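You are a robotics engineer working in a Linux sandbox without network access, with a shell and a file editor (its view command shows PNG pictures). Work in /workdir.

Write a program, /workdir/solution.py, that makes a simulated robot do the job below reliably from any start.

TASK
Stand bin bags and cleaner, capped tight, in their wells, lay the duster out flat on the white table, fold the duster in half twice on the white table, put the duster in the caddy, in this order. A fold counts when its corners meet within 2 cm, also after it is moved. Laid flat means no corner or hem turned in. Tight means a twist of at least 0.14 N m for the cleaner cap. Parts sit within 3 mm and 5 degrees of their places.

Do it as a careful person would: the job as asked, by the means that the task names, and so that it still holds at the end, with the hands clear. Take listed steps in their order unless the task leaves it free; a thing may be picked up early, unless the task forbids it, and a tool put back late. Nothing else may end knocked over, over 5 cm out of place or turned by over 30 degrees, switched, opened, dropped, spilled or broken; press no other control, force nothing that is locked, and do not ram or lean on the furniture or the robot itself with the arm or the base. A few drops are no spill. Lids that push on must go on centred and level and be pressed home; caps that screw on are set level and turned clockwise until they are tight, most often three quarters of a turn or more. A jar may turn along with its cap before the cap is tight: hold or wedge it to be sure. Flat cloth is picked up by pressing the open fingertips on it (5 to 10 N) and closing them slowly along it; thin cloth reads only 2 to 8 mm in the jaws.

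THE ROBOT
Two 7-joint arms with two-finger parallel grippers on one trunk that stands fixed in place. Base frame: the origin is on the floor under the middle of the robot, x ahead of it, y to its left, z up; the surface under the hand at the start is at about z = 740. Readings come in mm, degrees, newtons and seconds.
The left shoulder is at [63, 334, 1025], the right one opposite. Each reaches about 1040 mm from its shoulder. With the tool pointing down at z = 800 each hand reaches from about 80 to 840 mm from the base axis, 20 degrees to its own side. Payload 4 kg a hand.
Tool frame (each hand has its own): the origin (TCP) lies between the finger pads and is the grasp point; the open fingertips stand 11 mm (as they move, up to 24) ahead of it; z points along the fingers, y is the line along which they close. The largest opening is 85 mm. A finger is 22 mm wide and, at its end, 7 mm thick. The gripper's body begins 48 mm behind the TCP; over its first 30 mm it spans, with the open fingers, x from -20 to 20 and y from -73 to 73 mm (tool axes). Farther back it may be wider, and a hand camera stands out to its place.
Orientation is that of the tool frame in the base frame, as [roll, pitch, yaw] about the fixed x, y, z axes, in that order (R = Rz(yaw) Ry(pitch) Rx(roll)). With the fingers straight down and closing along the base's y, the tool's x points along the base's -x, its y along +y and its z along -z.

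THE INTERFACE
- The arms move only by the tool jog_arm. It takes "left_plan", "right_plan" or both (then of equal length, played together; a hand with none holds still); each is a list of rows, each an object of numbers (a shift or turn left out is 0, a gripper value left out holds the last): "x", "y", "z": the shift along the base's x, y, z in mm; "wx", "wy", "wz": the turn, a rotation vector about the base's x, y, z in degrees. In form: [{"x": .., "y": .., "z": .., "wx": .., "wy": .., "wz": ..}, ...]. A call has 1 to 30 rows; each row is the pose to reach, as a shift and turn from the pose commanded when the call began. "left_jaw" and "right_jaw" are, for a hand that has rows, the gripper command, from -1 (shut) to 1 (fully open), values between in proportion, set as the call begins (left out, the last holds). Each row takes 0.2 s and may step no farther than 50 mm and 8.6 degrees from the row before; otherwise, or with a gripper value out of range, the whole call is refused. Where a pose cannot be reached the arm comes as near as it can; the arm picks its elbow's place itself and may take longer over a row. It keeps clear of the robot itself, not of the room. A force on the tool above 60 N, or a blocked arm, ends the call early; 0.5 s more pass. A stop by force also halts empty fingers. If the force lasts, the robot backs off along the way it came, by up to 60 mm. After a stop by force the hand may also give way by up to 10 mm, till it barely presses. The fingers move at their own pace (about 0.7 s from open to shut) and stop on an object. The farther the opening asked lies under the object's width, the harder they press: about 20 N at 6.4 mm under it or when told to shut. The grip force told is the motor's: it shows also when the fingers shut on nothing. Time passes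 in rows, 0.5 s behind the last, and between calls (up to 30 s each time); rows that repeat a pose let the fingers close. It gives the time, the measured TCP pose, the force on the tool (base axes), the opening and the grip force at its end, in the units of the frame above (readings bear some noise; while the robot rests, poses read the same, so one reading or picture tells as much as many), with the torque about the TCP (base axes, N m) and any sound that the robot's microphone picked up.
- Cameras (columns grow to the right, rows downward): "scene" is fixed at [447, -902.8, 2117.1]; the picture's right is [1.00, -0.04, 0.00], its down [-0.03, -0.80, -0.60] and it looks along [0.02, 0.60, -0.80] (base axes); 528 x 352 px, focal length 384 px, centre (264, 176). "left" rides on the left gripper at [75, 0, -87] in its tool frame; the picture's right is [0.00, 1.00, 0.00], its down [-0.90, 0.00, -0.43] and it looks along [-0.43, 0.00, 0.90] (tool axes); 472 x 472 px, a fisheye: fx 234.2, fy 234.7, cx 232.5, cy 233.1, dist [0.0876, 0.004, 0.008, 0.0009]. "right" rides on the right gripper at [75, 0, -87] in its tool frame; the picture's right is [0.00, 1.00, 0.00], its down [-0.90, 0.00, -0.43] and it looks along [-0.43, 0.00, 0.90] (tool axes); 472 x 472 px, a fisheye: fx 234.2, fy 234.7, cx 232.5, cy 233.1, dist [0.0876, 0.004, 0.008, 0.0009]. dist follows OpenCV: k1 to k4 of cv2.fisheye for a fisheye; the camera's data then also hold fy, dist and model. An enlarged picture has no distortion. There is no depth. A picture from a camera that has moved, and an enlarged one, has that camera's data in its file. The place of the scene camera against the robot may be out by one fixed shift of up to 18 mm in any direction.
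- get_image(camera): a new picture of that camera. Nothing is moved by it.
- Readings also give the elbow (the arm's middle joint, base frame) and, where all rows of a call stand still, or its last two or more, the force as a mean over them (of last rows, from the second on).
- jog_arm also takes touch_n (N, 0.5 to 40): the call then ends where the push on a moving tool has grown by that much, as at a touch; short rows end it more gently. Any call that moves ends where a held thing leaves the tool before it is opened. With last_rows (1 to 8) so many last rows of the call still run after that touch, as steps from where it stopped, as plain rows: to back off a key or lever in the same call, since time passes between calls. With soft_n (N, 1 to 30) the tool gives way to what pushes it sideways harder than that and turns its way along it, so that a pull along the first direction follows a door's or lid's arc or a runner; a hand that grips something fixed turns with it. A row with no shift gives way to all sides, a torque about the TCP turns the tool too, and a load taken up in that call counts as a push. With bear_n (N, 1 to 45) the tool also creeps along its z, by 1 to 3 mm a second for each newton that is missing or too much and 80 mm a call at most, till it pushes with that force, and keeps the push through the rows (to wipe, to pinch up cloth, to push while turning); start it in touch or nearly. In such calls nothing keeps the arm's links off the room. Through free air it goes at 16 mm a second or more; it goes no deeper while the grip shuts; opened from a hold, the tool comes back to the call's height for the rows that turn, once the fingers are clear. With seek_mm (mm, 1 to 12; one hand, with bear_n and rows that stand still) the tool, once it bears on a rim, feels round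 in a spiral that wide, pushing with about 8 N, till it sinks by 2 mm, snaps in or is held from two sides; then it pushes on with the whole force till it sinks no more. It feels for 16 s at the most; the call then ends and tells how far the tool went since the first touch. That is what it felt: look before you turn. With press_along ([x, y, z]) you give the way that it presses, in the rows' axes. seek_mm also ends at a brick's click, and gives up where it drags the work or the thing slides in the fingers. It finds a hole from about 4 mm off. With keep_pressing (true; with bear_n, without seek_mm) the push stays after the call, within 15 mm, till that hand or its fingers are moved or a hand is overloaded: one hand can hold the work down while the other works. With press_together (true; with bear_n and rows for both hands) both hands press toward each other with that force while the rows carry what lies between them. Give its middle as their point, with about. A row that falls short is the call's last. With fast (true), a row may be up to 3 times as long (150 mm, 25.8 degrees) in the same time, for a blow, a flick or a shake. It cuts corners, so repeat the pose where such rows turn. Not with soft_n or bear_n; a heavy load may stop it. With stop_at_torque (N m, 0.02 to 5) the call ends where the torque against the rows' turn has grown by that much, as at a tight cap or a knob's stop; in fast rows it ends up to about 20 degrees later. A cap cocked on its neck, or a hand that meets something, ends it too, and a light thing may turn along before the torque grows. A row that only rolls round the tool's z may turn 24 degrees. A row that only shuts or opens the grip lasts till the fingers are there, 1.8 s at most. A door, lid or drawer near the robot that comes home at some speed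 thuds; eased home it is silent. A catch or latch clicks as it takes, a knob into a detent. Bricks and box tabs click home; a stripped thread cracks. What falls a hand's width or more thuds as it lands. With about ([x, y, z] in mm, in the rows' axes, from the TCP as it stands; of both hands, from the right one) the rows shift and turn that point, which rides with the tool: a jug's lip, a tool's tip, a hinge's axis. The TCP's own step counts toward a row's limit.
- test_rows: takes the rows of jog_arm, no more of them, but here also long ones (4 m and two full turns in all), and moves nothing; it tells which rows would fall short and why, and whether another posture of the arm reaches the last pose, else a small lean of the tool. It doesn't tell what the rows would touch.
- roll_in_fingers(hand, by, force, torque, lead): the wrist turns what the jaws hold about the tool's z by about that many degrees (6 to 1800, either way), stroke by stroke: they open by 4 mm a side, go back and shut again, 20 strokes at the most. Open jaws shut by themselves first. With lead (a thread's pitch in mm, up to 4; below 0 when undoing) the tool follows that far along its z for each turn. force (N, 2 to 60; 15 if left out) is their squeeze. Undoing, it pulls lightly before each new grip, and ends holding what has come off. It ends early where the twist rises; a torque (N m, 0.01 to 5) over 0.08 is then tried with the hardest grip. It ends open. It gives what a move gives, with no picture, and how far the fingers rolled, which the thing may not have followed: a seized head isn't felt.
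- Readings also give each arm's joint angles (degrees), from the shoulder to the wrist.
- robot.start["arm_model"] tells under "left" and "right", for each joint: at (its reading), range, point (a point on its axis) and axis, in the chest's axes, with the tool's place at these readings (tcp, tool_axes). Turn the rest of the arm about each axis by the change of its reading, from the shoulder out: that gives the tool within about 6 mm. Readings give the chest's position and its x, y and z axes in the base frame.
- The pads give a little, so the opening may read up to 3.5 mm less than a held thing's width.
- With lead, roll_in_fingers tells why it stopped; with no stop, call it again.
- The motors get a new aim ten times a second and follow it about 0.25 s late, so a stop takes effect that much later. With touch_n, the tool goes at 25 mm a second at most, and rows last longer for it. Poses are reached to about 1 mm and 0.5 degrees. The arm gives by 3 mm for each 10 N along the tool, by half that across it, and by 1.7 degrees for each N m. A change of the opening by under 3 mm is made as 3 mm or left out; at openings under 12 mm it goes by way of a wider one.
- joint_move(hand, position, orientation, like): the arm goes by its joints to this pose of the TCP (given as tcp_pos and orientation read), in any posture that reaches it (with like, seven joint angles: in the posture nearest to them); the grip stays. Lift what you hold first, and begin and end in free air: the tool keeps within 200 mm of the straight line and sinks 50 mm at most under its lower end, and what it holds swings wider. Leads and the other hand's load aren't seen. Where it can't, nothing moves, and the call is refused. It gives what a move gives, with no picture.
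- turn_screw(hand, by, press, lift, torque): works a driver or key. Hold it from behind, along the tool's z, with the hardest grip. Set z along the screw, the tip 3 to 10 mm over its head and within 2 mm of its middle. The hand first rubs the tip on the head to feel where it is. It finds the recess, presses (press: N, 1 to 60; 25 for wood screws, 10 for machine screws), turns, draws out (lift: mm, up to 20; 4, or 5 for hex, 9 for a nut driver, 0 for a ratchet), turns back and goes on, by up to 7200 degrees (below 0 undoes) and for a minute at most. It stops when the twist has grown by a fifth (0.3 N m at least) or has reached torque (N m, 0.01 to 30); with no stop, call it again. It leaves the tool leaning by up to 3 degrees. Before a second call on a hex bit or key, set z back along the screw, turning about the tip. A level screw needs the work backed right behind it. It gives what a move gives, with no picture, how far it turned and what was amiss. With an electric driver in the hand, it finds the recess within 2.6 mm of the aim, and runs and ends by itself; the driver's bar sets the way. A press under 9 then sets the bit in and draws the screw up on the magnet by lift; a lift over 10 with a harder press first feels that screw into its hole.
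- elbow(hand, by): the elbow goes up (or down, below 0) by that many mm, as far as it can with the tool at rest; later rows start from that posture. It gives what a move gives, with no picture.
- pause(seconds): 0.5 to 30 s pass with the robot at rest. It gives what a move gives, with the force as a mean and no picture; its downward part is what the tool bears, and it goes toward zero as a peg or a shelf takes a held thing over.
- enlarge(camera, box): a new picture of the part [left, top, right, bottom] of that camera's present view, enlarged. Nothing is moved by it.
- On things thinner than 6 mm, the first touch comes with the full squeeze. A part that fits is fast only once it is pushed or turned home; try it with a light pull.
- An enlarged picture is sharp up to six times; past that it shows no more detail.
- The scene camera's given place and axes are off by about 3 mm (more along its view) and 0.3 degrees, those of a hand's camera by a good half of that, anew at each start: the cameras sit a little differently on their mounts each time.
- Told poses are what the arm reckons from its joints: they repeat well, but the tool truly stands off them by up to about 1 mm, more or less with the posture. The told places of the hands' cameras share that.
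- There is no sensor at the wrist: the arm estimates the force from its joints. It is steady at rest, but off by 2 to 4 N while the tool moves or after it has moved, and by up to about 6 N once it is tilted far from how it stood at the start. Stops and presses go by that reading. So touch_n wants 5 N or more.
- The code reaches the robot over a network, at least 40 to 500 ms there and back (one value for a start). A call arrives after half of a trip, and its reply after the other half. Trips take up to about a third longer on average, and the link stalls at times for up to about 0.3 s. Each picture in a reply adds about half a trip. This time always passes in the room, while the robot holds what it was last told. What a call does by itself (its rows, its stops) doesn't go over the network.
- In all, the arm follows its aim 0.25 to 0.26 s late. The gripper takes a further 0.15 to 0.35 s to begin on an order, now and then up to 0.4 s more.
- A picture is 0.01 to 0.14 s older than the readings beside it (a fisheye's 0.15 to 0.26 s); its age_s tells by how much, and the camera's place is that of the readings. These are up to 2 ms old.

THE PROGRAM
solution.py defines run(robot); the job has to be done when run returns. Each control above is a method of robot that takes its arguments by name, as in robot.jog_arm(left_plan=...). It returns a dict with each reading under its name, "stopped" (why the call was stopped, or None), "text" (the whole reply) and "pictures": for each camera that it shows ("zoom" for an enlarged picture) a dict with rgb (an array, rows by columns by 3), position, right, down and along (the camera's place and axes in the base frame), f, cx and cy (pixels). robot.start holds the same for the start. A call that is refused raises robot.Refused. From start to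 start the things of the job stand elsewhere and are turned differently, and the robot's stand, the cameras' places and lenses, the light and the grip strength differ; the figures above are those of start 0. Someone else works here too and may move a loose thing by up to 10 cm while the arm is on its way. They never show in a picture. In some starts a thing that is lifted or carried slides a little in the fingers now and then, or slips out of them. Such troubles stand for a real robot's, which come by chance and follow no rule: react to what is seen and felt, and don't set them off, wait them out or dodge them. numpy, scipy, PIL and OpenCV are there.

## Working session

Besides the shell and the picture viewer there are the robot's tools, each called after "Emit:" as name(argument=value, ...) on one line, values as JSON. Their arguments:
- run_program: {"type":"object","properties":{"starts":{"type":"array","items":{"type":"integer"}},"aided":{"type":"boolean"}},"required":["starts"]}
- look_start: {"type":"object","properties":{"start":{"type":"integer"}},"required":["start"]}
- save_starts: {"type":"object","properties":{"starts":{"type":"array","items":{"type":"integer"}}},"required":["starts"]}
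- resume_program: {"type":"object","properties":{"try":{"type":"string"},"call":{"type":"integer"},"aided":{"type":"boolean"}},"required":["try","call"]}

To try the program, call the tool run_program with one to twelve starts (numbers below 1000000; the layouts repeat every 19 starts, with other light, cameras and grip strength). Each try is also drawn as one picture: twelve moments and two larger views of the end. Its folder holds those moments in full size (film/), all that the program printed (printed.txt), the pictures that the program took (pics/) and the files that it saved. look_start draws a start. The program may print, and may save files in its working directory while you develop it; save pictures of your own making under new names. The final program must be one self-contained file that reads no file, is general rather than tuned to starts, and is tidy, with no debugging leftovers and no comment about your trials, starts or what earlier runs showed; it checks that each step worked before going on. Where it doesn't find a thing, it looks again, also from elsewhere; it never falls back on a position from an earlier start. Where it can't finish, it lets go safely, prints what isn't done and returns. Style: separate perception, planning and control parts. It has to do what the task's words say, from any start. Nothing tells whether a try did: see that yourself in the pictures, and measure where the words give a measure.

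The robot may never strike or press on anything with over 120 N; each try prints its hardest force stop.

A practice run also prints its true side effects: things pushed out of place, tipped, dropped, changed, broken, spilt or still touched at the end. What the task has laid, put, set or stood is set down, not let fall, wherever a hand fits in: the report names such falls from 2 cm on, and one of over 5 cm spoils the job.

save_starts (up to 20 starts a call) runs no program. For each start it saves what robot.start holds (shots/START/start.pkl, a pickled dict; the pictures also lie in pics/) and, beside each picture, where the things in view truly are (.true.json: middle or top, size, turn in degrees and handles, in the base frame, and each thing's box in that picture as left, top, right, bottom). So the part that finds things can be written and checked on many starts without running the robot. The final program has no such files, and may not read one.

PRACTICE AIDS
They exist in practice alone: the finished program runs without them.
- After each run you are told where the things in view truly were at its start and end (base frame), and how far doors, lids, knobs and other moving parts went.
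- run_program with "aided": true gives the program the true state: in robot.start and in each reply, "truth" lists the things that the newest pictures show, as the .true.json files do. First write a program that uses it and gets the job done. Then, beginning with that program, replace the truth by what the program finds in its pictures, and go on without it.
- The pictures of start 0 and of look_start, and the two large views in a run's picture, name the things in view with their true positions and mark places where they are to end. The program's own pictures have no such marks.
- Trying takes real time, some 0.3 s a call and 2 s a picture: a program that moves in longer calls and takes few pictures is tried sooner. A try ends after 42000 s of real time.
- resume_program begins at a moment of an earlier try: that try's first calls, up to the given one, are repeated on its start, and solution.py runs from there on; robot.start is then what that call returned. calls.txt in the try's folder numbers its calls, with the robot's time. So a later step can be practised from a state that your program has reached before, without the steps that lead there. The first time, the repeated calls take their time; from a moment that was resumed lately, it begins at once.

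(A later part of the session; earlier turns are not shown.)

```bash
cd /workdir; cat runs/044_start1/log.txt | cut -c1-260; echo; cat runs/058_start1/log.txt | cut -c1-260; echo; cat runs/065_start1/log.txt | cut -c1-260; nproc
```

```text
    c1 t=325.8 jog_arm right_jaw=1.0 |r n=1 p=[380.9,-24.7,1057.0] f=[-2.4,-0.7,-2.3] tz=-0.05 o=85.3 g=0.0 j=[44,19,1,82,0,80,-43] # [[608,-184,744],[614,113,750],[319,121,743],[314,-171,743]] open=1.0 top=750
    c2 t=326.9 joint_move hand=right |r n=0 p=[384.5,-29.8,1056.8] f=[-2.6,1.2,-1.9] tz=0.1 o=85.3 g=0.0 j=[44,18,1,82,0,80,-42] # [[608,-184,744],[614,113,750],[319,121,743],[314,-171,743]] open=1.0 top=750
    c3 t=328.0 jog_arm  |r n=1 p=[385.3,-30.1,1056.8] f=[-3.1,0.7,-1.4] tz=-0.03 o=85.3 g=0.1 j=[43,18,1,82,0,80,-42] # [[608,-184,744],[614,113,750],[319,121,743],[314,-171,743]] open=1.0 top=750
[8 t=328 r=8] look area 1.05 runs [302, 300, 300, 294] corners 10 [[608,-184,744],[614,113,750],[319,121,743],[314,-171,743]] open=1.0 top=750
    c9 t=336.8 jog_arm left_jaw=0.13 right_jaw=0.13 |l n=17 p=[467.8,105.3,821.6] f=[-1.1,-0.8,-0.5] tz=0.01 o=48.2 g=0.1 j=[34,37,7,100,-6,43,-112] |r n=17 p=[462.4,-166.3,822.5] f=[-2.0,-0.2,0.5] tz=-0.01 o=48.2 g=0.1 j=[35,34,18,107,-16,41,-99] # [[608,-184
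    c10 t=338.2 jog_arm  |l n=3 p=[467.5,103.7,767.6] f=[-1.5,-0.7,-0.4] tz=0.02 o=48.2 g=0.0 j=[33,43,7,102,-8,36,-111] |r n=3 p=[462.6,-166.0,767.3] f=[-2.7,0.4,0.5] tz=0.02 o=48.2 g=0.0 j=[33,41,16,109,-19,33,-96] # [[608,-184,744],[614,113,750],[319,121,74
    c11 t=339.9 jog_arm bear_n=7 press_along=[0, 0, -1] |l n=4 p=[467.6,103.6,764.6] f=[-1.2,-1.4,7.1] tz=0.03 o=48.2 g=1.5 j=[33,43,6,102,-8,35,-111] |r n=4 p=[463.0,-165.8,765.2] f=[-3.3,0.1,7.2] tz=-0.05 o=48.2 g=0.7 j=[32,41,15,109,-19,32,-96] # [[608,-184
    c12 t=341.8 jog_arm left_jaw=-0.21 right_jaw=-0.21 bear_n=7 press_along=[0, 0, -1] |l n=3 p=[468.7,103.0,766.2] f=[-0.7,-2.6,5.3] tz=-0.01 o=33.5 g=1.6 j=[33,43,6,102,-8,35,-111] |r n=3 p=[462.7,-165.3,767.4] f=[-2.8,2.3,4.0] tz=0.02 o=33.5 g=0.0 j=[32,41,
    c13 t=343.8 jog_arm left_jaw=-0.53 right_jaw=-0.53 bear_n=7 press_along=[0, 0, -1] |l n=3 p=[468.6,104.6,767.3] f=[0.0,-3.2,6.9] tz=0.07 o=19.1 g=1.6 j=[33,43,6,102,-8,36,-111] |r n=3 p=[463.1,-165.6,767.9] f=[-1.8,1.0,7.6] tz=0.05 o=18.7 g=1.2 j=[32,41,15
    c14 t=346.8 jog_arm left_jaw=-1.0 right_jaw=-1.0 bear_n=7 press_along=[0, 0, -1] |l n=3 p=[467.0,105.3,767.6] f=[-2.8,-1.3,8.4] tz=-0.09 o=4.0 g=43.9 j=[33,43,7,103,-8,35,-111] |r n=3 p=[462.6,-165.8,767.9] f=[-2.3,1.0,6.3] tz=0.01 o=4.0 g=43.6 j=[33,41,16
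    c15 t=348.1 jog_arm  |l n=2 p=[469.7,106.4,774.5] f=[-1.9,-3.0,-2.2] tz=-0.04 o=4.0 g=44.4 j=[33,42,7,102,-8,37,-111] |r n=2 p=[465.6,-166.5,776.3] f=[-1.8,1.9,-1.0] tz=0.05 o=4.0 g=43.7 j=[33,40,16,108,-18,35,-96] # [[588,-183,744],[595,114,750],[343,122,
[15 t=348 r=56] pinch {'left': ([468.0, 105.0], -1, 269, 1, 4.0), 'right': ([463.0, -166.0], -1, 89, 1, 4.0)} [[588,-183,744],[595,114,750],[343,122,743],[337,-173,743]] open=0.89 top=769
    c16 t=350.6 jog_arm  |l n=8 p=[486.0,130.1,924.4] f=[-1.7,-0.2,-1.5] tz=0.08 o=4.0 g=44.5 j=[32,28,10,92,-6,60,-109] |r n=8 p=[480.1,-141.2,924.2] f=[-3.1,0.9,-0.1] tz=0.09 o=4.0 g=43.4 j=[39,28,22,95,-12,59,-104] # [[494,-156,771],[501,137,771],[473,146,7
    c17 t=352.3 jog_arm  |l n=4 p=[392.1,157.6,913.8] f=[0.7,-0.6,-1.3] tz=-0.02 o=4.0 g=43.4 j=[35,18,10,112,-4,50,-112] |r n=4 p=[387.1,-113.5,913.5] f=[-2.0,1.4,-1.3] tz=-0.07 o=4.0 g=43.7 j=[50,21,22,109,-10,52,-114] # [[415,-128,762],[406,166,761],[378,17
    c18 t=356.0 jog_arm  |l n=14 p=[573.6,154.2,775.5] f=[-3.1,-0.1,3.0] tz=-0.03 o=4.0 g=43.6 j=[23,49,8,85,-8,47,-102] |r n=14 p=[568.0,-116.4,776.6] f=[-5.0,1.9,5.4] tz=0.08 o=4.3 g=44.1 j=[32,50,17,83,-18,50,-101] # [[451,-131,746],[454,168,743],[447,172,7
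[18 t=356 r=97] l0 (array([-7.,  4.,  4.]), array([-12.,   7.,  -3.]))
    c20 t=358.9 jog_arm  |l n=7 p=[501.6,155.0,922.6] f=[-0.9,-1.1,-1.2] tz=-0.12 o=4.0 g=44.0 j=[28,29,10,92,-6,59,-105] |r n=7 p=[497.0,-115.3,921.8] f=[-1.7,-0.3,-1.1] tz=0.07 o=4.0 g=44.1 j=[40,31,22,90,-12,61,-107] # [[496,-130,770],[509,165,770],[481,172
    c21 t=360.9 jog_arm  |l n=5 p=[402.8,157.7,912.4] f=[-1.0,-0.2,-2.2] tz=-0.09 o=4.0 g=44.0 j=[25,36,7,88,-11,81,-103] |r n=5 p=[397.8,-113.1,912.0] f=[-0.8,-2.0,-3.0] tz=0.01 o=4.0 g=43.5 j=[35,37,17,87,-18,82,-104] # [[385,-126,760],[404,169,760],[383,176
    c22 t=364.6 jog_arm  |l n=14 p=[582.5,153.7,773.9] f=[-3.6,-0.6,-1.5] tz=0.09 o=4.0 g=43.5 j=[18,68,7,46,-12,91,-100] |r n=14 p=[577.4,-117.9,774.7] f=[-1.3,0.3,2.7] tz=0.1 o=4.0 g=43.4 j=[23,69,16,44,-21,93,-101] # [[444,-130,746],[451,169,743],[447,171,7
[22 t=365 r=161] l25 (array([-4.,  2.,  5.]), array([-8.,  6.,  0.]))
    c24 t=367.5 jog_arm  |l n=7 p=[502.2,155.6,923.3] f=[-1.0,-0.2,-1.5] tz=-0.18 o=4.0 g=43.6 j=[29,29,12,92,-7,60,-104] |r n=7 p=[497.2,-115.2,922.9] f=[-0.9,1.0,-1.6] tz=-0.12 o=4.0 g=44.1 j=[41,31,23,90,-14,62,-105] # [[492,-131,771],[498,167,770],[466,171
    c25 t=369.6 jog_arm  |l n=5 p=[403.4,157.3,911.9] f=[-1.2,0.3,-2.6] tz=0.03 o=4.0 g=43.9 j=[25,35,7,89,-11,80,-103] |r n=5 p=[397.5,-113.1,911.3] f=[-0.1,0.8,-2.3] tz=0.16 o=4.0 g=44.1 j=[36,37,19,87,-19,82,-103] # [[400,-128,759],[425,169,764],[390,176,76
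    c26 t=373.9 jog_arm  |l n=17 p=[572.0,153.6,775.1] f=[-1.5,0.3,2.0] tz=-0.08 o=4.0 g=43.9 j=[25,49,11,86,-12,46,-99] |r n=17 p=[567.9,-116.9,776.0] f=[-3.8,-0.1,2.4] tz=-0.01 o=4.0 g=44.0 j=[35,51,21,84,-22,50,-98] # [[443,-131,746],[450,169,743],[447,172,
[26 t=374 r=217] l25-0 (array([-3.,  3.,  5.]), array([-6.,  7.,  0.]))
    c28 t=376.1 jog_arm bear_n=5 press_along=[0, 0, -1] |l n=4 p=[572.2,153.8,773.5] f=[-1.4,0.1,4.2] tz=0.04 o=4.0 g=43.6 j=[25,49,11,86,-12,46,-99] |r n=4 p=[567.8,-117.1,774.9] f=[-3.1,0.4,3.6] tz=-0.01 o=4.0 g=43.9 j=[34,51,21,84,-22,50,-98] # [[443,-130,7
    c29 t=378.1 jog_arm left_jaw=-0.51 right_jaw=-0.51 bear_n=5 press_along=[0, 0, -1] |l n=3 p=[580.9,153.0,770.3] f=[-3.2,-0.3,3.0] tz=-0.06 o=20.5 g=0.3 j=[25,50,11,83,-12,48,-99] |r n=3 p=[575.5,-116.8,770.4] f=[-3.1,0.2,6.1] tz=0.1 o=21.2 g=1.2 j=[34,52,2
    c30 t=380.0 jog_arm left_jaw=-0.17 right_jaw=-0.17 bear_n=5 press_along=[0, 0, -1] |l n=3 p=[587.0,153.3,768.2] f=[-2.6,-0.8,6.0] tz=0.03 o=35.6 g=1.2 j=[24,51,11,82,-12,48,-98] |r n=3 p=[583.1,-117.4,769.4] f=[-3.0,-0.5,4.9] tz=0.07 o=35.6 g=2.2 j=[33,53,
    c31 t=381.9 jog_arm left_jaw=0.18 right_jaw=0.18 bear_n=5 press_along=[0, 0, -1] |l n=3 p=[595.2,152.8,766.1] f=[-3.9,-0.8,6.6] tz=0.02 o=50.4 g=2.5 j=[24,52,11,81,-12,48,-98] |r n=3 p=[591.0,-116.9,767.4] f=[-3.0,0.4,5.6] tz=0.03 o=50.4 g=2.2 j=[33,54,21,
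    c32 t=383.3 jog_arm  |l n=2 p=[596.1,153.9,778.3] f=[-1.6,-0.4,-1.9] tz=-0.02 o=49.7 g=0.1 j=[24,51,11,81,-12,50,-98] |r n=2 p=[591.4,-117.8,777.4] f=[-1.3,-0.2,-0.7] tz=0.04 o=49.7 g=0.0 j=[33,53,22,79,-21,53,-98] # [[443,-131,746],[447,168,743],[444,171,
    c33 t=384.8 jog_arm  |l n=3 p=[596.1,153.9,838.1] f=[-1.4,-1.2,-0.4] tz=-0.1 o=49.7 g=0.0 j=[25,46,12,78,-11,57,-99] |r n=3 p=[590.8,-118.0,837.5] f=[-2.1,0.3,-1.2] tz=0.03 o=49.7 g=0.0 j=[34,48,23,77,-19,60,-99] # [[443,-131,746],[447,168,743],[445,171,74
[33 t=385 r=270] release  [[443,-131,746],[447,168,743],[445,171,748],[438,-125,747]] open=0.53 top=762
    c34 t=387.1 jog_arm left_jaw=1.0 |l n=3 p=[596.1,153.4,959.5] f=[-1.3,-0.3,-0.9] tz=-0.01 o=85.3 g=0.0 j=[25,38,14,68,-9,74,-101] # [[443,-131,746],[447,168,743],[445,171,748],[438,-125,747]] open=0.53 top=762
    c35 t=393.8 joint_move hand=left |l n=0 p=[399.5,539.9,1049.4] f=[-0.1,-0.1,-1.7] tz=-0.02 o=85.3 g=0.0 j=[-35,13,-4,91,1,76,11] # [[443,-131,746],[447,168,743],[445,171,748],[438,-125,747]] open=0.53 top=762
    c36 t=395.3 jog_arm right_jaw=1.0 |r n=3 p=[590.4,-118.1,961.4] f=[-2.3,0.6,-0.4] tz=-0.02 o=85.3 g=0.1 j=[34,40,25,66,-16,76,-102] # [[443,-131,746],[447,168,743],[445,171,748],[438,-125,747]] open=0.53 top=762
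    c37 t=399.4 joint_move hand=right |r n=0 p=[424.7,20.1,991.7] f=[-1.4,-0.7,-2.7] tz=-0.08 o=85.3 g=0.1 j=[46,29,4,78,-2,73,-42] # [[443,-131,746],[447,168,743],[445,171,748],[438,-125,747]] open=0.53 top=762
    c38 t=400.6 jog_arm  |r n=1 p=[425.0,19.9,991.8] f=[-1.4,-0.6,-2.7] tz=-0.09 o=85.3 g=0.0 j=[46,29,4,78,-2,73,-42] # [[443,-131,746],[447,168,743],[445,171,748],[438,-125,747]] open=0.53 top=762
[41 t=401 r=288] look area 0.54 runs [302, 152, 148] corners 5 [[443,-131,746],[447,168,743],[445,171,748],[438,-125,747]] open=0.53 top=762
[41 t=401 r=288] FOLD1 (array([-2.,  3.,  5.]), array([-5.,  6.,  1.]))
    c42 t=410.5 jog_arm left_jaw=0.36 right_jaw=0.36 |l n=28 p=[577.7,17.8,825.3] f=[-1.7,0.9,-0.3] tz=-0.05 o=58.3 g=0.0 j=[22,57,-18,59,13,71,-37] |r n=28 p=[449.5,20.0,824.8] f=[-3.1,-0.5,0.7] tz=0.05 o=58.3 g=0.0 j=[26,44,-30,92,34,49,108] # [[443,-131,746
    c43 t=412.0 jog_arm  |l n=3 p=[577.1,17.0,768.5] f=[-0.9,-0.4,0.3] tz=0.16 o=58.3 g=0.1 j=[22,61,-18,61,13,65,-36] |r n=3 p=[449.9,20.2,769.3] f=[-3.2,-0.2,1.4] tz=-0.02 o=58.3 g=0.3 j=[28,49,-27,94,38,42,104] # [[443,-131,746],[447,168,743],[445,171,748],
    c44 t=413.8 jog_arm bear_n=8 press_along=[0, 0, -1] |l n=4 p=[577.5,16.8,764.6] f=[-2.4,0.5,7.2] tz=0.01 o=58.7 g=1.9 j=[22,61,-17,61,13,64,-37] |r n=4 p=[450.5,20.3,766.2] f=[-1.3,-0.4,6.9] tz=-0.01 o=58.7 g=1.8 j=[28,49,-26,94,39,41,104] # [[443,-131,746
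    c45 t=415.9 jog_arm left_jaw=-0.0 right_jaw=-0.0 bear_n=8 press_along=[0, 0, -1] |l n=3 p=[577.7,16.5,767.4] f=[-1.9,0.0,8.0] tz=-0.07 o=41.8 g=2.4 j=[22,61,-18,61,13,65,-36] |r n=3 p=[450.3,21.6,769.3] f=[1.0,1.1,7.3] tz=0.1 o=41.8 g=2.5 j=[28,49,-27,94,3
    c46 t=418.1 jog_arm left_jaw=-0.36 right_jaw=-0.36 bear_n=8 press_along=[0, 0, -1] |l n=3 p=[577.7,16.9,769.1] f=[-1.9,-1.4,6.7] tz=-0.08 o=26.3 g=2.3 j=[22,61,-17,60,13,65,-36] |r n=3 p=[449.7,20.2,770.7] f=[1.6,0.4,8.0] tz=-0.12 o=26.6 g=2.1 j=[28,49,-27
    c47 t=421.0 jog_arm left_jaw=-1.0 right_jaw=-1.0 bear_n=8 press_along=[0, 0, -1] |l n=3 p=[577.8,18.0,769.9] f=[-2.5,-0.7,7.4] tz=-0.19 o=7.9 g=33.6 j=[22,61,-17,61,13,65,-37] |r n=3 p=[449.4,19.4,772.5] f=[-0.2,-0.5,8.0] tz=0.0 o=10.1 g=36.8 j=[28,49,-27,
    c48 t=422.4 jog_arm  |l n=2 p=[576.6,23.7,775.4] f=[-3.5,-2.1,-2.0] tz=-0.09 o=7.9 g=32.8 j=[22,60,-17,62,13,65,-36] |r n=2 p=[447.8,21.8,780.4] f=[-0.3,-0.9,0.7] tz=0.18 o=9.4 g=32.2 j=[28,48,-28,93,37,44,104] # [[439,-102,745],[439,146,743],[438,150,748]
[48 t=422 r=385] pinch {'left': ([575.0, 18.0], 89, 179, 2, 7.9), 'right': ([452.0, 20.0], 89, 359, 2, 9.4)} [[439,-102,745],[439,146,743],[438,150,748],[432,-90,747]] open=0.44 top=775
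    c49 t=424.9 jog_arm  |l n=8 p=[571.5,58.2,929.4] f=[-3.8,0.0,-3.2] tz=-0.1 o=7.9 g=33.5 j=[19,48,-18,58,10,82,-33] |r n=8 p=[442.0,60.6,928.5] f=[-2.6,0.0,-1.8] tz=0.11 o=8.6 g=30.7 j=[29,40,-35,79,29,66,111] # [[437,52,771],[440,58,769],[435,76,777],[427,
[49 t=425 r=405] hung ([(2, -5, 29), (-4, -2, 31), (20, 0, 37), (-18, 7, 53)], 39)
    c51 t=427.7 jog_arm  |l n=6 p=[566.1,209.0,918.9] f=[-2.0,-1.7,-0.9] tz=0.06 o=7.9 g=32.8 j=[2,41,-19,74,11,73,-20] |r n=6 p=[438.1,211.6,917.8] f=[-2.6,0.1,0.2] tz=-0.03 o=8.6 g=30.7 j=[47,56,-32,47,32,80,109] # [[432,198,760],[435,204,759],[430,220,767],
    c52 t=431.6 jog_arm  |l n=15 p=[563.1,27.9,782.9] f=[-2.6,2.1,5.1] tz=-0.04 o=7.9 g=33.7 j=[22,58,-17,66,13,64,-37] |r n=15 p=[434.5,30.9,783.3] f=[0.9,0.7,1.2] tz=0.11 o=8.6 g=31.3 j=[29,48,-28,95,38,43,102] # [[431,151,743],[429,161,746],[426,161,751],[4
[52 t=432 r=453] l0 ([(5, -5, 3), (-34, 7, 3), (15, -3, 6), (14, 0, 11)], 49)
    c54 t=434.3 jog_arm  |l n=6 p=[563.9,100.0,926.7] f=[-2.7,-0.4,-1.7] tz=0.07 o=7.9 g=32.4 j=[14,44,-19,66,10,77,-30] |r n=6 p=[435.5,101.7,927.5] f=[-1.0,-1.7,-0.3] tz=0.11 o=8.6 g=31.3 j=[34,43,-34,73,30,70,108] # [[428,93,768],[428,100,769],[426,109,776]
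    c55 t=436.6 jog_arm  |l n=7 p=[566.0,192.4,914.0] f=[-1.3,0.4,0.7] tz=-0.11 o=7.2 g=29.8 j=[31,54,-3,59,32,96,-38] |r n=7 p=[438.0,195.0,913.0] f=[-2.0,-1.6,-0.6] tz=-0.16 o=8.3 g=28.4 j=[16,45,-46,96,28,15,112] # [[429,214,758],[435,221,761],[429,234,777]
    c56 t=440.6 jog_arm  |l n=15 p=[561.1,14.2,779.2] f=[-2.1,1.9,2.2] tz=-0.23 o=7.2 g=30.1 j=[44,80,-4,24,29,105,-44] |r n=15 p=[433.6,16.2,778.5] f=[-0.7,-1.2,1.4] tz=-0.23 o=8.3 g=28.6 j=[-3,54,-38,121,36,-10,125] # [[426,162,743],[428,168,747],[422,160,75
[56 t=441 r=516] l40 ([(9, -3, 3), (-31, 8, 3), (15, -5, 7), (7, 1, 13)], 48)
    c58 t=444.0 jog_arm  |l n=9 p=[563.7,99.4,927.8] f=[-0.6,-0.2,-1.3] tz=-0.02 o=6.8 g=28.5 j=[13,45,-22,65,13,78,-32] |r n=9 p=[436.0,101.3,929.2] f=[-1.1,-1.9,-1.5] tz=-0.08 o=7.9 g=27.8 j=[42,40,-18,74,18,66,117] # [[425,90,766],[429,97,765],[425,112,776]
    c59 t=446.1 jog_arm  |l n=6 p=[566.3,193.0,913.2] f=[-1.2,0.0,0.8] tz=-0.16 o=6.5 g=27.3 j=[29,54,-7,59,34,96,-39] |r n=6 p=[438.3,194.9,912.8] f=[-3.5,-0.4,-1.3] tz=-0.26 o=7.6 g=26.1 j=[20,43,-38,96,6,14,131] # [[428,220,754],[437,227,755],[428,234,775],
    c60 t=450.7 jog_arm  |l n=18 p=[562.9,28.8,785.1] f=[-2.3,0.1,5.4] tz=-0.04 o=6.5 g=26.0 j=[19,59,-24,65,19,65,-41] |r n=18 p=[434.9,32.4,783.5] f=[-0.9,-1.1,1.7] tz=0.09 o=7.2 g=24.4 j=[44,44,-4,95,11,37,124] # [[430,161,743],[432,164,748],[421,153,756],[
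[60 t=451 r=584] l40-0 ([(10, -4, 3), (-24, 6, 3), (13, -6, 8), (2, 5, 16)], 39)
    c62 t=453.0 jog_arm bear_n=5 press_along=[0, 0, -1] |l n=4 p=[563.0,28.6,785.1] f=[-2.7,0.4,5.0] tz=-0.05 o=6.5 g=26.5 j=[19,59,-24,65,19,65,-41] |r n=4 p=[435.0,32.3,781.7] f=[-2.1,-1.2,4.6] tz=-0.08 o=7.2 g=24.8 j=[44,44,-4,95,12,37,124] # [[430,161,743]
    c63 t=455.1 jog_arm left_jaw=-0.37 right_jaw=-0.37 bear_n=5 press_along=[0, 0, -1] |l n=3 p=[563.6,16.3,779.3] f=[-1.8,0.7,0.8] tz=-0.06 o=26.3 g=0.2 j=[25,62,-20,58,21,72,-44] |r n=3 p=[433.7,19.9,776.8] f=[-1.9,-1.8,2.3] tz=0.01 o=26.3 g=0.1 j=[38,42,-7,
    c64 t=457.2 jog_arm left_jaw=0.02 right_jaw=0.02 bear_n=5 press_along=[0, 0, -1] |l n=3 p=[561.6,9.0,772.7] f=[-0.5,1.7,2.5] tz=0.05 o=43.6 g=0.9 j=[24,62,-21,59,20,70,-43] |r n=3 p=[435.1,14.0,772.9] f=[-2.3,0.7,2.8] tz=0.02 o=43.6 g=1.3 j=[38,43,-7,102,1
    c65 t=459.0 jog_arm left_jaw=0.41 right_jaw=0.41 bear_n=5 press_along=[0, 0, -1] |l n=3 p=[562.5,1.9,768.1] f=[-1.6,2.2,4.5] tz=-0.13 o=61.2 g=2.3 j=[24,62,-21,60,20,68,-43] |r n=3 p=[435.5,5.3,768.4] f=[-2.2,1.3,5.0] tz=-0.16 o=61.2 g=2.3 j=[38,43,-6,102,
    c66 t=460.3 jog_arm  |l n=2 p=[561.5,0.6,780.5] f=[-1.5,-0.2,-2.2] tz=-0.15 o=60.8 g=0.1 j=[24,61,-22,60,19,69,-43] |r n=2 p=[434.6,3.0,780.4] f=[-0.9,0.1,-0.9] tz=0.02 o=60.8 g=0.1 j=[39,42,-6,102,12,30,126] # [[428,163,743],[428,164,749],[419,155,757],[4
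    c67 t=462.1 jog_arm  |l n=3 p=[561.9,-0.1,840.4] f=[-0.5,-0.3,-0.9] tz=0.0 o=60.5 g=0.0 j=[24,57,-22,57,18,76,-42] |r n=3 p=[434.7,3.6,841.1] f=[-2.1,-0.5,-1.5] tz=-0.05 o=60.8 g=0.1 j=[37,36,-8,99,11,39,127] # [[428,163,743],[429,164,749],[419,155,757],[4
[67 t=462 r=643] release  [[428,163,743],[429,164,749],[419,155,757],[417,128,743]] open=0.27 top=784
    c68 t=463.7 jog_arm right_jaw=1.0 |r n=3 p=[435.0,3.2,959.9] f=[-2.9,0.3,-0.3] tz=-0.02 o=85.3 g=0.1 j=[36,26,-10,90,8,58,131] # [[428,163,743],[429,164,749],[419,155,757],[417,128,743]] open=0.27 top=784
    c69 t=470.9 joint_move hand=right |r n=0 p=[430.1,-400.3,1050.1] f=[-1.7,-0.5,-0.5] tz=0.08 o=85.3 g=0.0 j=[-15,10,-4,95,1,75,10] # [[428,163,743],[429,164,749],[419,155,757],[417,128,743]] open=0.27 top=784
    c70 t=473.2 jog_arm left_jaw=1.0 |l n=3 p=[562.1,0.8,959.3] f=[-0.2,0.6,-0.5] tz=0.08 o=85.3 g=0.1 j=[25,52,-22,45,16,92,-40] # [[428,163,743],[429,164,749],[419,155,757],[417,128,743]] open=0.27 top=784
    c71 t=476.4 joint_move hand=left |l n=0 p=[425.0,99.8,998.8] f=[0.7,-1.3,0.1] tz=-0.04 o=85.3 g=0.0 j=[27,19,-7,92,2,69,-34] # [[428,163,743],[429,164,749],[419,155,757],[417,128,743]] open=0.27 top=784
    c72 t=478.2 jog_arm  |l n=1 p=[425.0,99.8,998.9] f=[-0.2,-0.7,-0.1] tz=-0.04 o=85.3 g=0.1 j=[27,20,-7,92,2,69,-34] # [[428,163,743],[429,164,749],[419,155,757],[417,128,743]] open=0.27 top=784
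[74 t=478 r=657] look area 0.27 runs [156, 148] corners 2 [[428,163,743],[429,164,749],[419,155,757],[417,128,743]] open=0.27 top=784
[74 t=478 r=657] FOLD2 ([(11, -5, 3), (-25, 6, 3), (12, -6, 9), (2, 4, 17)], 38)

    c1 t=403.6 jog_arm  |r n=1 p=[425.1,19.7,991.8] f=[-1.4,-0.6,-2.7] tz=-0.09 o=85.3 g=0.2 j=[46,29,4,78,-2,73,-42] # [[443,-131,746],[447,168,743],[445,171,748],[438,-125,747]] open=0.53 top=762
[1 t=404 r=2] ('left', '(-2,3,z8)', 'right', '(-5,6,z7)')
    c2 t=404.7 jog_arm right_jaw=1.0 |r n=1 p=[425.1,19.7,991.8] f=[-1.4,-0.6,-2.7] tz=-0.09 o=85.3 g=0.1 j=[46,29,4,78,-2,73,-42] # [[443,-131,746],[447,168,743],[445,171,748],[438,-125,747]] open=0.53 top=762
    c3 t=408.5 joint_move hand=right |r n=0 p=[429.7,-400.5,1050.0] f=[-2.1,-1.6,-2.7] tz=-0.08 o=85.3 g=0.1 j=[-17,10,-7,95,1,75,10] # [[443,-131,746],[447,168,743],[445,171,748],[438,-125,747]] open=0.53 top=762
    c4 t=414.2 jog_arm left_jaw=0.46 |l n=20 p=[503.4,-109.5,822.4] f=[-1.2,-0.1,-0.3] tz=-0.14 o=62.3 g=0.0 j=[37,58,-21,58,22,70,-56] # [[443,-131,746],[447,168,743],[445,171,748],[438,-125,747]] open=0.53 top=762
    c5 t=415.8 jog_arm  |l n=3 p=[503.0,-110.4,767.2] f=[-1.5,0.3,-0.6] tz=-0.02 o=62.3 g=0.1 j=[38,62,-20,59,22,64,-58] # [[443,-131,746],[447,168,743],[445,171,748],[437,-125,747]] open=0.53 top=763
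    c6 t=417.5 jog_arm bear_n=7 press_along=[0, 0, -1] |l n=4 p=[503.5,-110.3,762.3] f=[-1.4,-0.2,5.5] tz=0.04 o=62.6 g=0.9 j=[38,62,-19,60,22,64,-58] # [[443,-131,746],[447,168,743],[445,171,748],[438,-125,747]] open=0.53 top=763
    c7 t=419.0 jog_arm left_jaw=0.04 bear_n=7 press_along=[0, 0, -1] |l n=3 p=[504.1,-102.4,766.1] f=[-0.5,-3.1,5.2] tz=-0.12 o=42.5 g=0.5 j=[38,62,-19,60,22,65,-57] # [[448,-134,748],[446,162,743],[444,166,748],[443,-128,754]] open=0.51 top=764
    c8 t=421.0 jog_arm left_jaw=-0.36 bear_n=7 press_along=[0, 0, -1] |l n=3 p=[504.1,-94.6,767.3] f=[-1.5,-2.0,7.4] tz=-0.09 o=26.6 g=1.0 j=[38,62,-18,59,22,67,-57] # [[457,-129,749],[446,162,743],[444,166,748],[450,-125,762]] open=0.49 top=777
    c9 t=422.6 jog_arm left_jaw=-1.0 bear_n=7 press_along=[0, 0, -1] |l n=3 p=[503.1,-89.2,768.3] f=[-0.3,-1.7,9.7] tz=-0.06 o=10.8 g=40.9 j=[42,65,-16,51,24,76,-57] # [[462,-120,750],[446,162,743],[444,166,748],[454,-117,763]] open=0.47 top=780
    c10 t=423.9 jog_arm  |l n=2 p=[501.9,-83.3,774.9] f=[-1.0,-1.5,1.9] tz=-0.16 o=9.7 g=37.9 j=[42,64,-16,52,24,77,-57] # [[464,-115,755],[446,162,743],[444,166,748],[456,-113,770]] open=0.46 top=781
[10 t=424 r=83] pinch {'left': ([504.0, -78.0], 89, 179, 2, 9.7)} [[464,-115,755],[446,162,743],[444,166,748],[456,-113,770]] open=0.46 top=781
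[10 t=424 r=83] pinched ('left', '(-2,4,z8)', 'right', '(-8,2,z30)') 9.7
    c11 t=428.7 jog_arm  |l n=20 p=[506.9,134.6,779.5] f=[-2.5,-1.5,-2.4] tz=0.63 o=7.9 g=30.4 j=[-45,83,-61,102,8,31,8] # [[468,101,802],[447,164,743],[445,168,748],[470,120,807]] open=0.27 top=807
[11 t=429 r=124] carry  [[468,101,802],[447,164,743],[445,168,748],[470,120,807]] open=0.27 top=807
[11 t=429 r=124] held (0,0,z3) (-2,4,z8) (23,-44,z67) (21,-63,z62) spread 71 top 67 c1 [447. 164.] [ -0.97484513 -59.99288635]
    c15 t=432.0 jog_arm left_jaw=-0.39 |l n=3 p=[507.1,134.6,785.6] f=[-2.3,-2.0,-4.5] tz=0.36 o=25.9 g=0.0 j=[-45,82,-62,102,8,32,7] # [[450,117,799],[447,164,743],[445,168,748],[450,164,766]] open=0.27 top=799
[15 t=432 r=148] opened (0,0,z3) (-2,4,z8) (3,0,z26) (3,-47,z59) spread 51 top 59 c1 [447. 164.]
    c16 t=434.4 jog_arm  |l n=7 p=[508.0,200.2,791.7] f=[-3.3,-3.3,-3.7] tz=0.61 o=25.9 g=0.1 j=[-52,82,-62,99,10,41,9] # [[449,150,773],[447,164,743],[445,168,748],[447,165,762]] open=0.28 top=777
[16 t=434 r=160] backed (0,0,z3) (-2,4,z8) (0,1,z22) (2,-14,z33) spread 18 top 37 c1 [447. 164.]
    c17 t=436.5 jog_arm  |l n=2 p=[508.1,200.0,870.7] f=[-3.4,-2.8,-3.7] tz=0.52 o=25.9 g=0.1 j=[-53,74,-67,100,5,45,5] # [[449,150,773],[447,164,743],[445,168,748],[447,165,762]] open=0.28 top=777
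[17 t=436 r=162] FOLD2 (0,0,z3) (-2,4,z8) (0,1,z22) (2,-14,z33) spread 18 top 37 c1 [447. 164.]
    c18 t=438.3 jog_arm left_jaw=1.0 |l n=2 p=[507.4,199.7,960.4] f=[-3.5,-2.2,-5.6] tz=0.47 o=85.0 g=0.0 j=[-55,65,-74,98,0,51,0] # [[449,150,773],[447,164,743],[445,168,748],[447,165,762]] open=0.28 top=777
    c19 t=442.3 joint_move hand=left |l n=0 p=[400.1,540.5,1049.9] f=[-0.8,-1.2,-2.9] tz=-0.11 o=85.0 g=0.0 j=[-38,13,-7,91,2,76,10] # [[449,150,773],[447,164,743],[445,168,748],[447,165,762]] open=0.28 top=777
    c20 t=443.4 jog_arm right_jaw=1.0 |r n=1 p=[430.1,-400.0,1050.1] f=[-1.6,0.9,1.0] tz=0.03 o=85.3 g=0.0 j=[-17,10,-7,95,1,75,9] # [[449,150,773],[447,164,743],[445,168,748],[447,165,762]] open=0.28 top=777
    c21 t=447.8 joint_move hand=right |r n=0 p=[443.4,94.5,967.2] f=[-1.2,0.3,0.8] tz=-0.05 o=85.3 g=0.1 j=[56,40,17,64,-11,77,-41] # [[449,150,773],[447,164,743],[445,168,748],[447,165,762]] open=0.28 top=777
    c22 t=448.9 jog_arm  |r n=1 p=[443.6,94.1,967.6] f=[-1.2,0.3,0.8] tz=-0.04 o=85.3 g=0.0 j=[56,40,17,65,-11,77,-40] # [[449,150,773],[447,164,743],[445,168,748],[447,165,762]] open=0.28 top=777
[24 t=449 r=183] look area 0.27 runs [156, 146] corners 6 [[449,150,773],[447,164,743],[445,168,748],[447,165,762]] open=0.28 top=777
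[24 t=449 r=183] END (0,0,z3) (-2,4,z8) (0,1,z22) (2,-14,z33) spread 18 top 37 c1 [447. 164.]

    c1 t=468.2 jog_arm  |l n=1 p=[227.9,352.7,758.5] f=[-2.3,-1.7,-1.4] tz=0.58 o=9.7 g=43.6 j=[-102,80,-37,124,7,45,47] # [[218,353,764],[235,347,751],[221,364,761],[216,364,764]] open=0.26 top=775
[1 t=468 r=6] (0,0,z11) (-14,17,z21) (-19,17,z24) (-17,6,z24) spread 25 top 35 c1 [235. 347.]
    c2 t=472.5 jog_arm  |l n=16 p=[309.3,304.5,980.8] f=[-3.8,-2.4,-3.3] tz=0.32 o=9.7 g=43.0 j=[-89,18,-52,130,-34,63,-11] # [[309,302,990],[310,301,970],[303,311,992],[304,310,996]] open=0.13 top=996
[2 t=472 r=37] carry  [[309,302,990],[310,301,970],[303,311,992],[304,310,996]] open=0.13 top=996
[2 t=472 r=37]   hung (0,0,z230) (-7,10,z252) (-6,9,z256) (-1,1,z250) spread 12 top 256 c1 [310. 301.] [-88.7, 18.4, -51.5, 130.2, -34.0, 62.6, -10.7]
    c4 t=478.8 jog_arm  |l n=24 p=[561.4,-337.3,925.8] f=[-3.5,-2.0,-1.3] tz=0.45 o=9.7 g=42.6 j=[42,55,-8,60,-38,28,-86] # [[561,-340,935],[562,-341,915],[555,-331,937],[557,-332,941]] open=0.13 top=941
[4 t=479 r=92] carry  [[561,-340,935],[562,-341,915],[555,-331,937],[557,-332,941]] open=0.13 top=941
[4 t=479 r=92]   over (0,0,z175) (-7,10,z197) (-5,9,z201) (-1,1,z195) spread 12 top 201 c1 [ 562. -341.] [41.6, 55.3, -8.0, 60.0, -37.5, 27.7, -86.0] [575.0, -354.0, 848.0]
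    c7 t=482.6 jog_arm  |l n=8 p=[514.5,-312.1,862.3] f=[-1.8,-2.5,-3.3] tz=0.51 o=9.7 g=42.7 j=[35,56,-23,76,-36,10,-64] # [[512,-315,871],[516,-315,851],[507,-305,872],[508,-306,876]] open=0.2 top=876
[7 t=483 r=127] carry  [[512,-315,871],[516,-315,851],[507,-305,872],[508,-306,876]] open=0.2 top=876
    c11 t=487.0 jog_arm  |l n=9 p=[445.8,-287.7,791.8] f=[-2.8,-2.4,-3.0] tz=0.71 o=9.7 g=42.9 j=[23,68,-44,96,-5,-21,-36] # [[437,-289,797],[452,-292,783],[440,-277,797],[436,-278,801]] open=0.25 top=801
[11 t=487 r=172] carry  [[437,-289,797],[452,-292,783],[440,-277,797],[436,-278,801]] open=0.25 top=801
[11 t=487 r=172]   laid (0,0,z43) (-12,15,z57) (-16,14,z61) (-15,3,z57) spread 21 top 61 c1 [ 452. -292.] [-2.8 -2.4 -3. ]
    c13 t=489.1 jog_arm left_jaw=-0.15 |l n=3 p=[446.0,-287.7,799.7] f=[-3.0,-1.7,-4.0] tz=0.46 o=36.7 g=0.0 j=[23,67,-44,96,-6,-20,-36] # [[441,-298,812],[450,-285,782],[437,-276,800],[439,-286,814]] open=0.25 top=814
[13 t=489 r=193]   opened (0,0,z42) (-13,9,z60) (-11,-1,z74) (-9,-13,z72) spread 22 top 74 c1 [ 450. -285.] [-3.  -1.7 -4. ]
    c14 t=491.4 jog_arm  |l n=7 p=[432.4,-237.2,807.9] f=[-2.2,-3.4,-3.7] tz=0.48 o=36.4 g=0.1 j=[17,65,-46,106,-3,-25,-36] # [[427,-285,770],[429,-266,747],[429,-259,754],[427,-269,764]] open=0.26 top=784
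[14 t=491 r=207]   backed (0,0,z7) (0,7,z14) (-2,-3,z24) (-2,-19,z30) spread 26 top 44 c1 [ 429. -266.]
    c15 t=493.0 jog_arm  |l n=3 p=[424.4,-208.0,898.0] f=[-3.1,-3.5,-4.6] tz=0.47 o=36.4 g=0.0 j=[13,52,-49,111,-8,-18,-38] # [[427,-285,770],[429,-266,747],[429,-259,754],[427,-269,764]] open=0.26 top=784
[15 t=493 r=209] TRAY (0,0,z7) (0,7,z14) (-2,-3,z24) (-2,-19,z30) spread 26 top 44 c1 [ 429. -266.]
    c16 t=494.8 jog_arm left_jaw=1.0 |l n=2 p=[424.6,-208.4,960.1] f=[-3.0,-1.4,-4.3] tz=0.49 o=85.3 g=0.1 j=[12,43,-50,108,-12,-9,-40] # [[427,-285,770],[429,-266,747],[429,-259,754],[427,-269,764]] open=0.26 top=784
    c17 t=500.1 joint_move hand=left |l n=0 p=[400.2,540.0,1049.6] f=[-0.7,-0.6,-0.8] tz=-0.08 o=85.3 g=0.0 j=[-39,13,-9,91,2,76,10] # [[427,-285,770],[429,-266,747],[429,-259,754],[427,-269,764]] open=0.26 top=784
    c18 t=502.4 jog_arm right_jaw=1.0 |r n=7 p=[445.9,-330.7,933.1] f=[-2.1,-0.5,-1.9] tz=-0.07 o=85.3 g=0.1 j=[-8,19,-9,107,4,55,-3] # [[427,-285,770],[429,-266,747],[429,-259,754],[427,-269,764]] open=0.26 top=784
[20 t=502 r=222] END (0,0,z7) (0,7,z14) (-2,-3,z24) (-2,-19,z30) spread 26 top 44 c1 [ 429. -266.]
2
```

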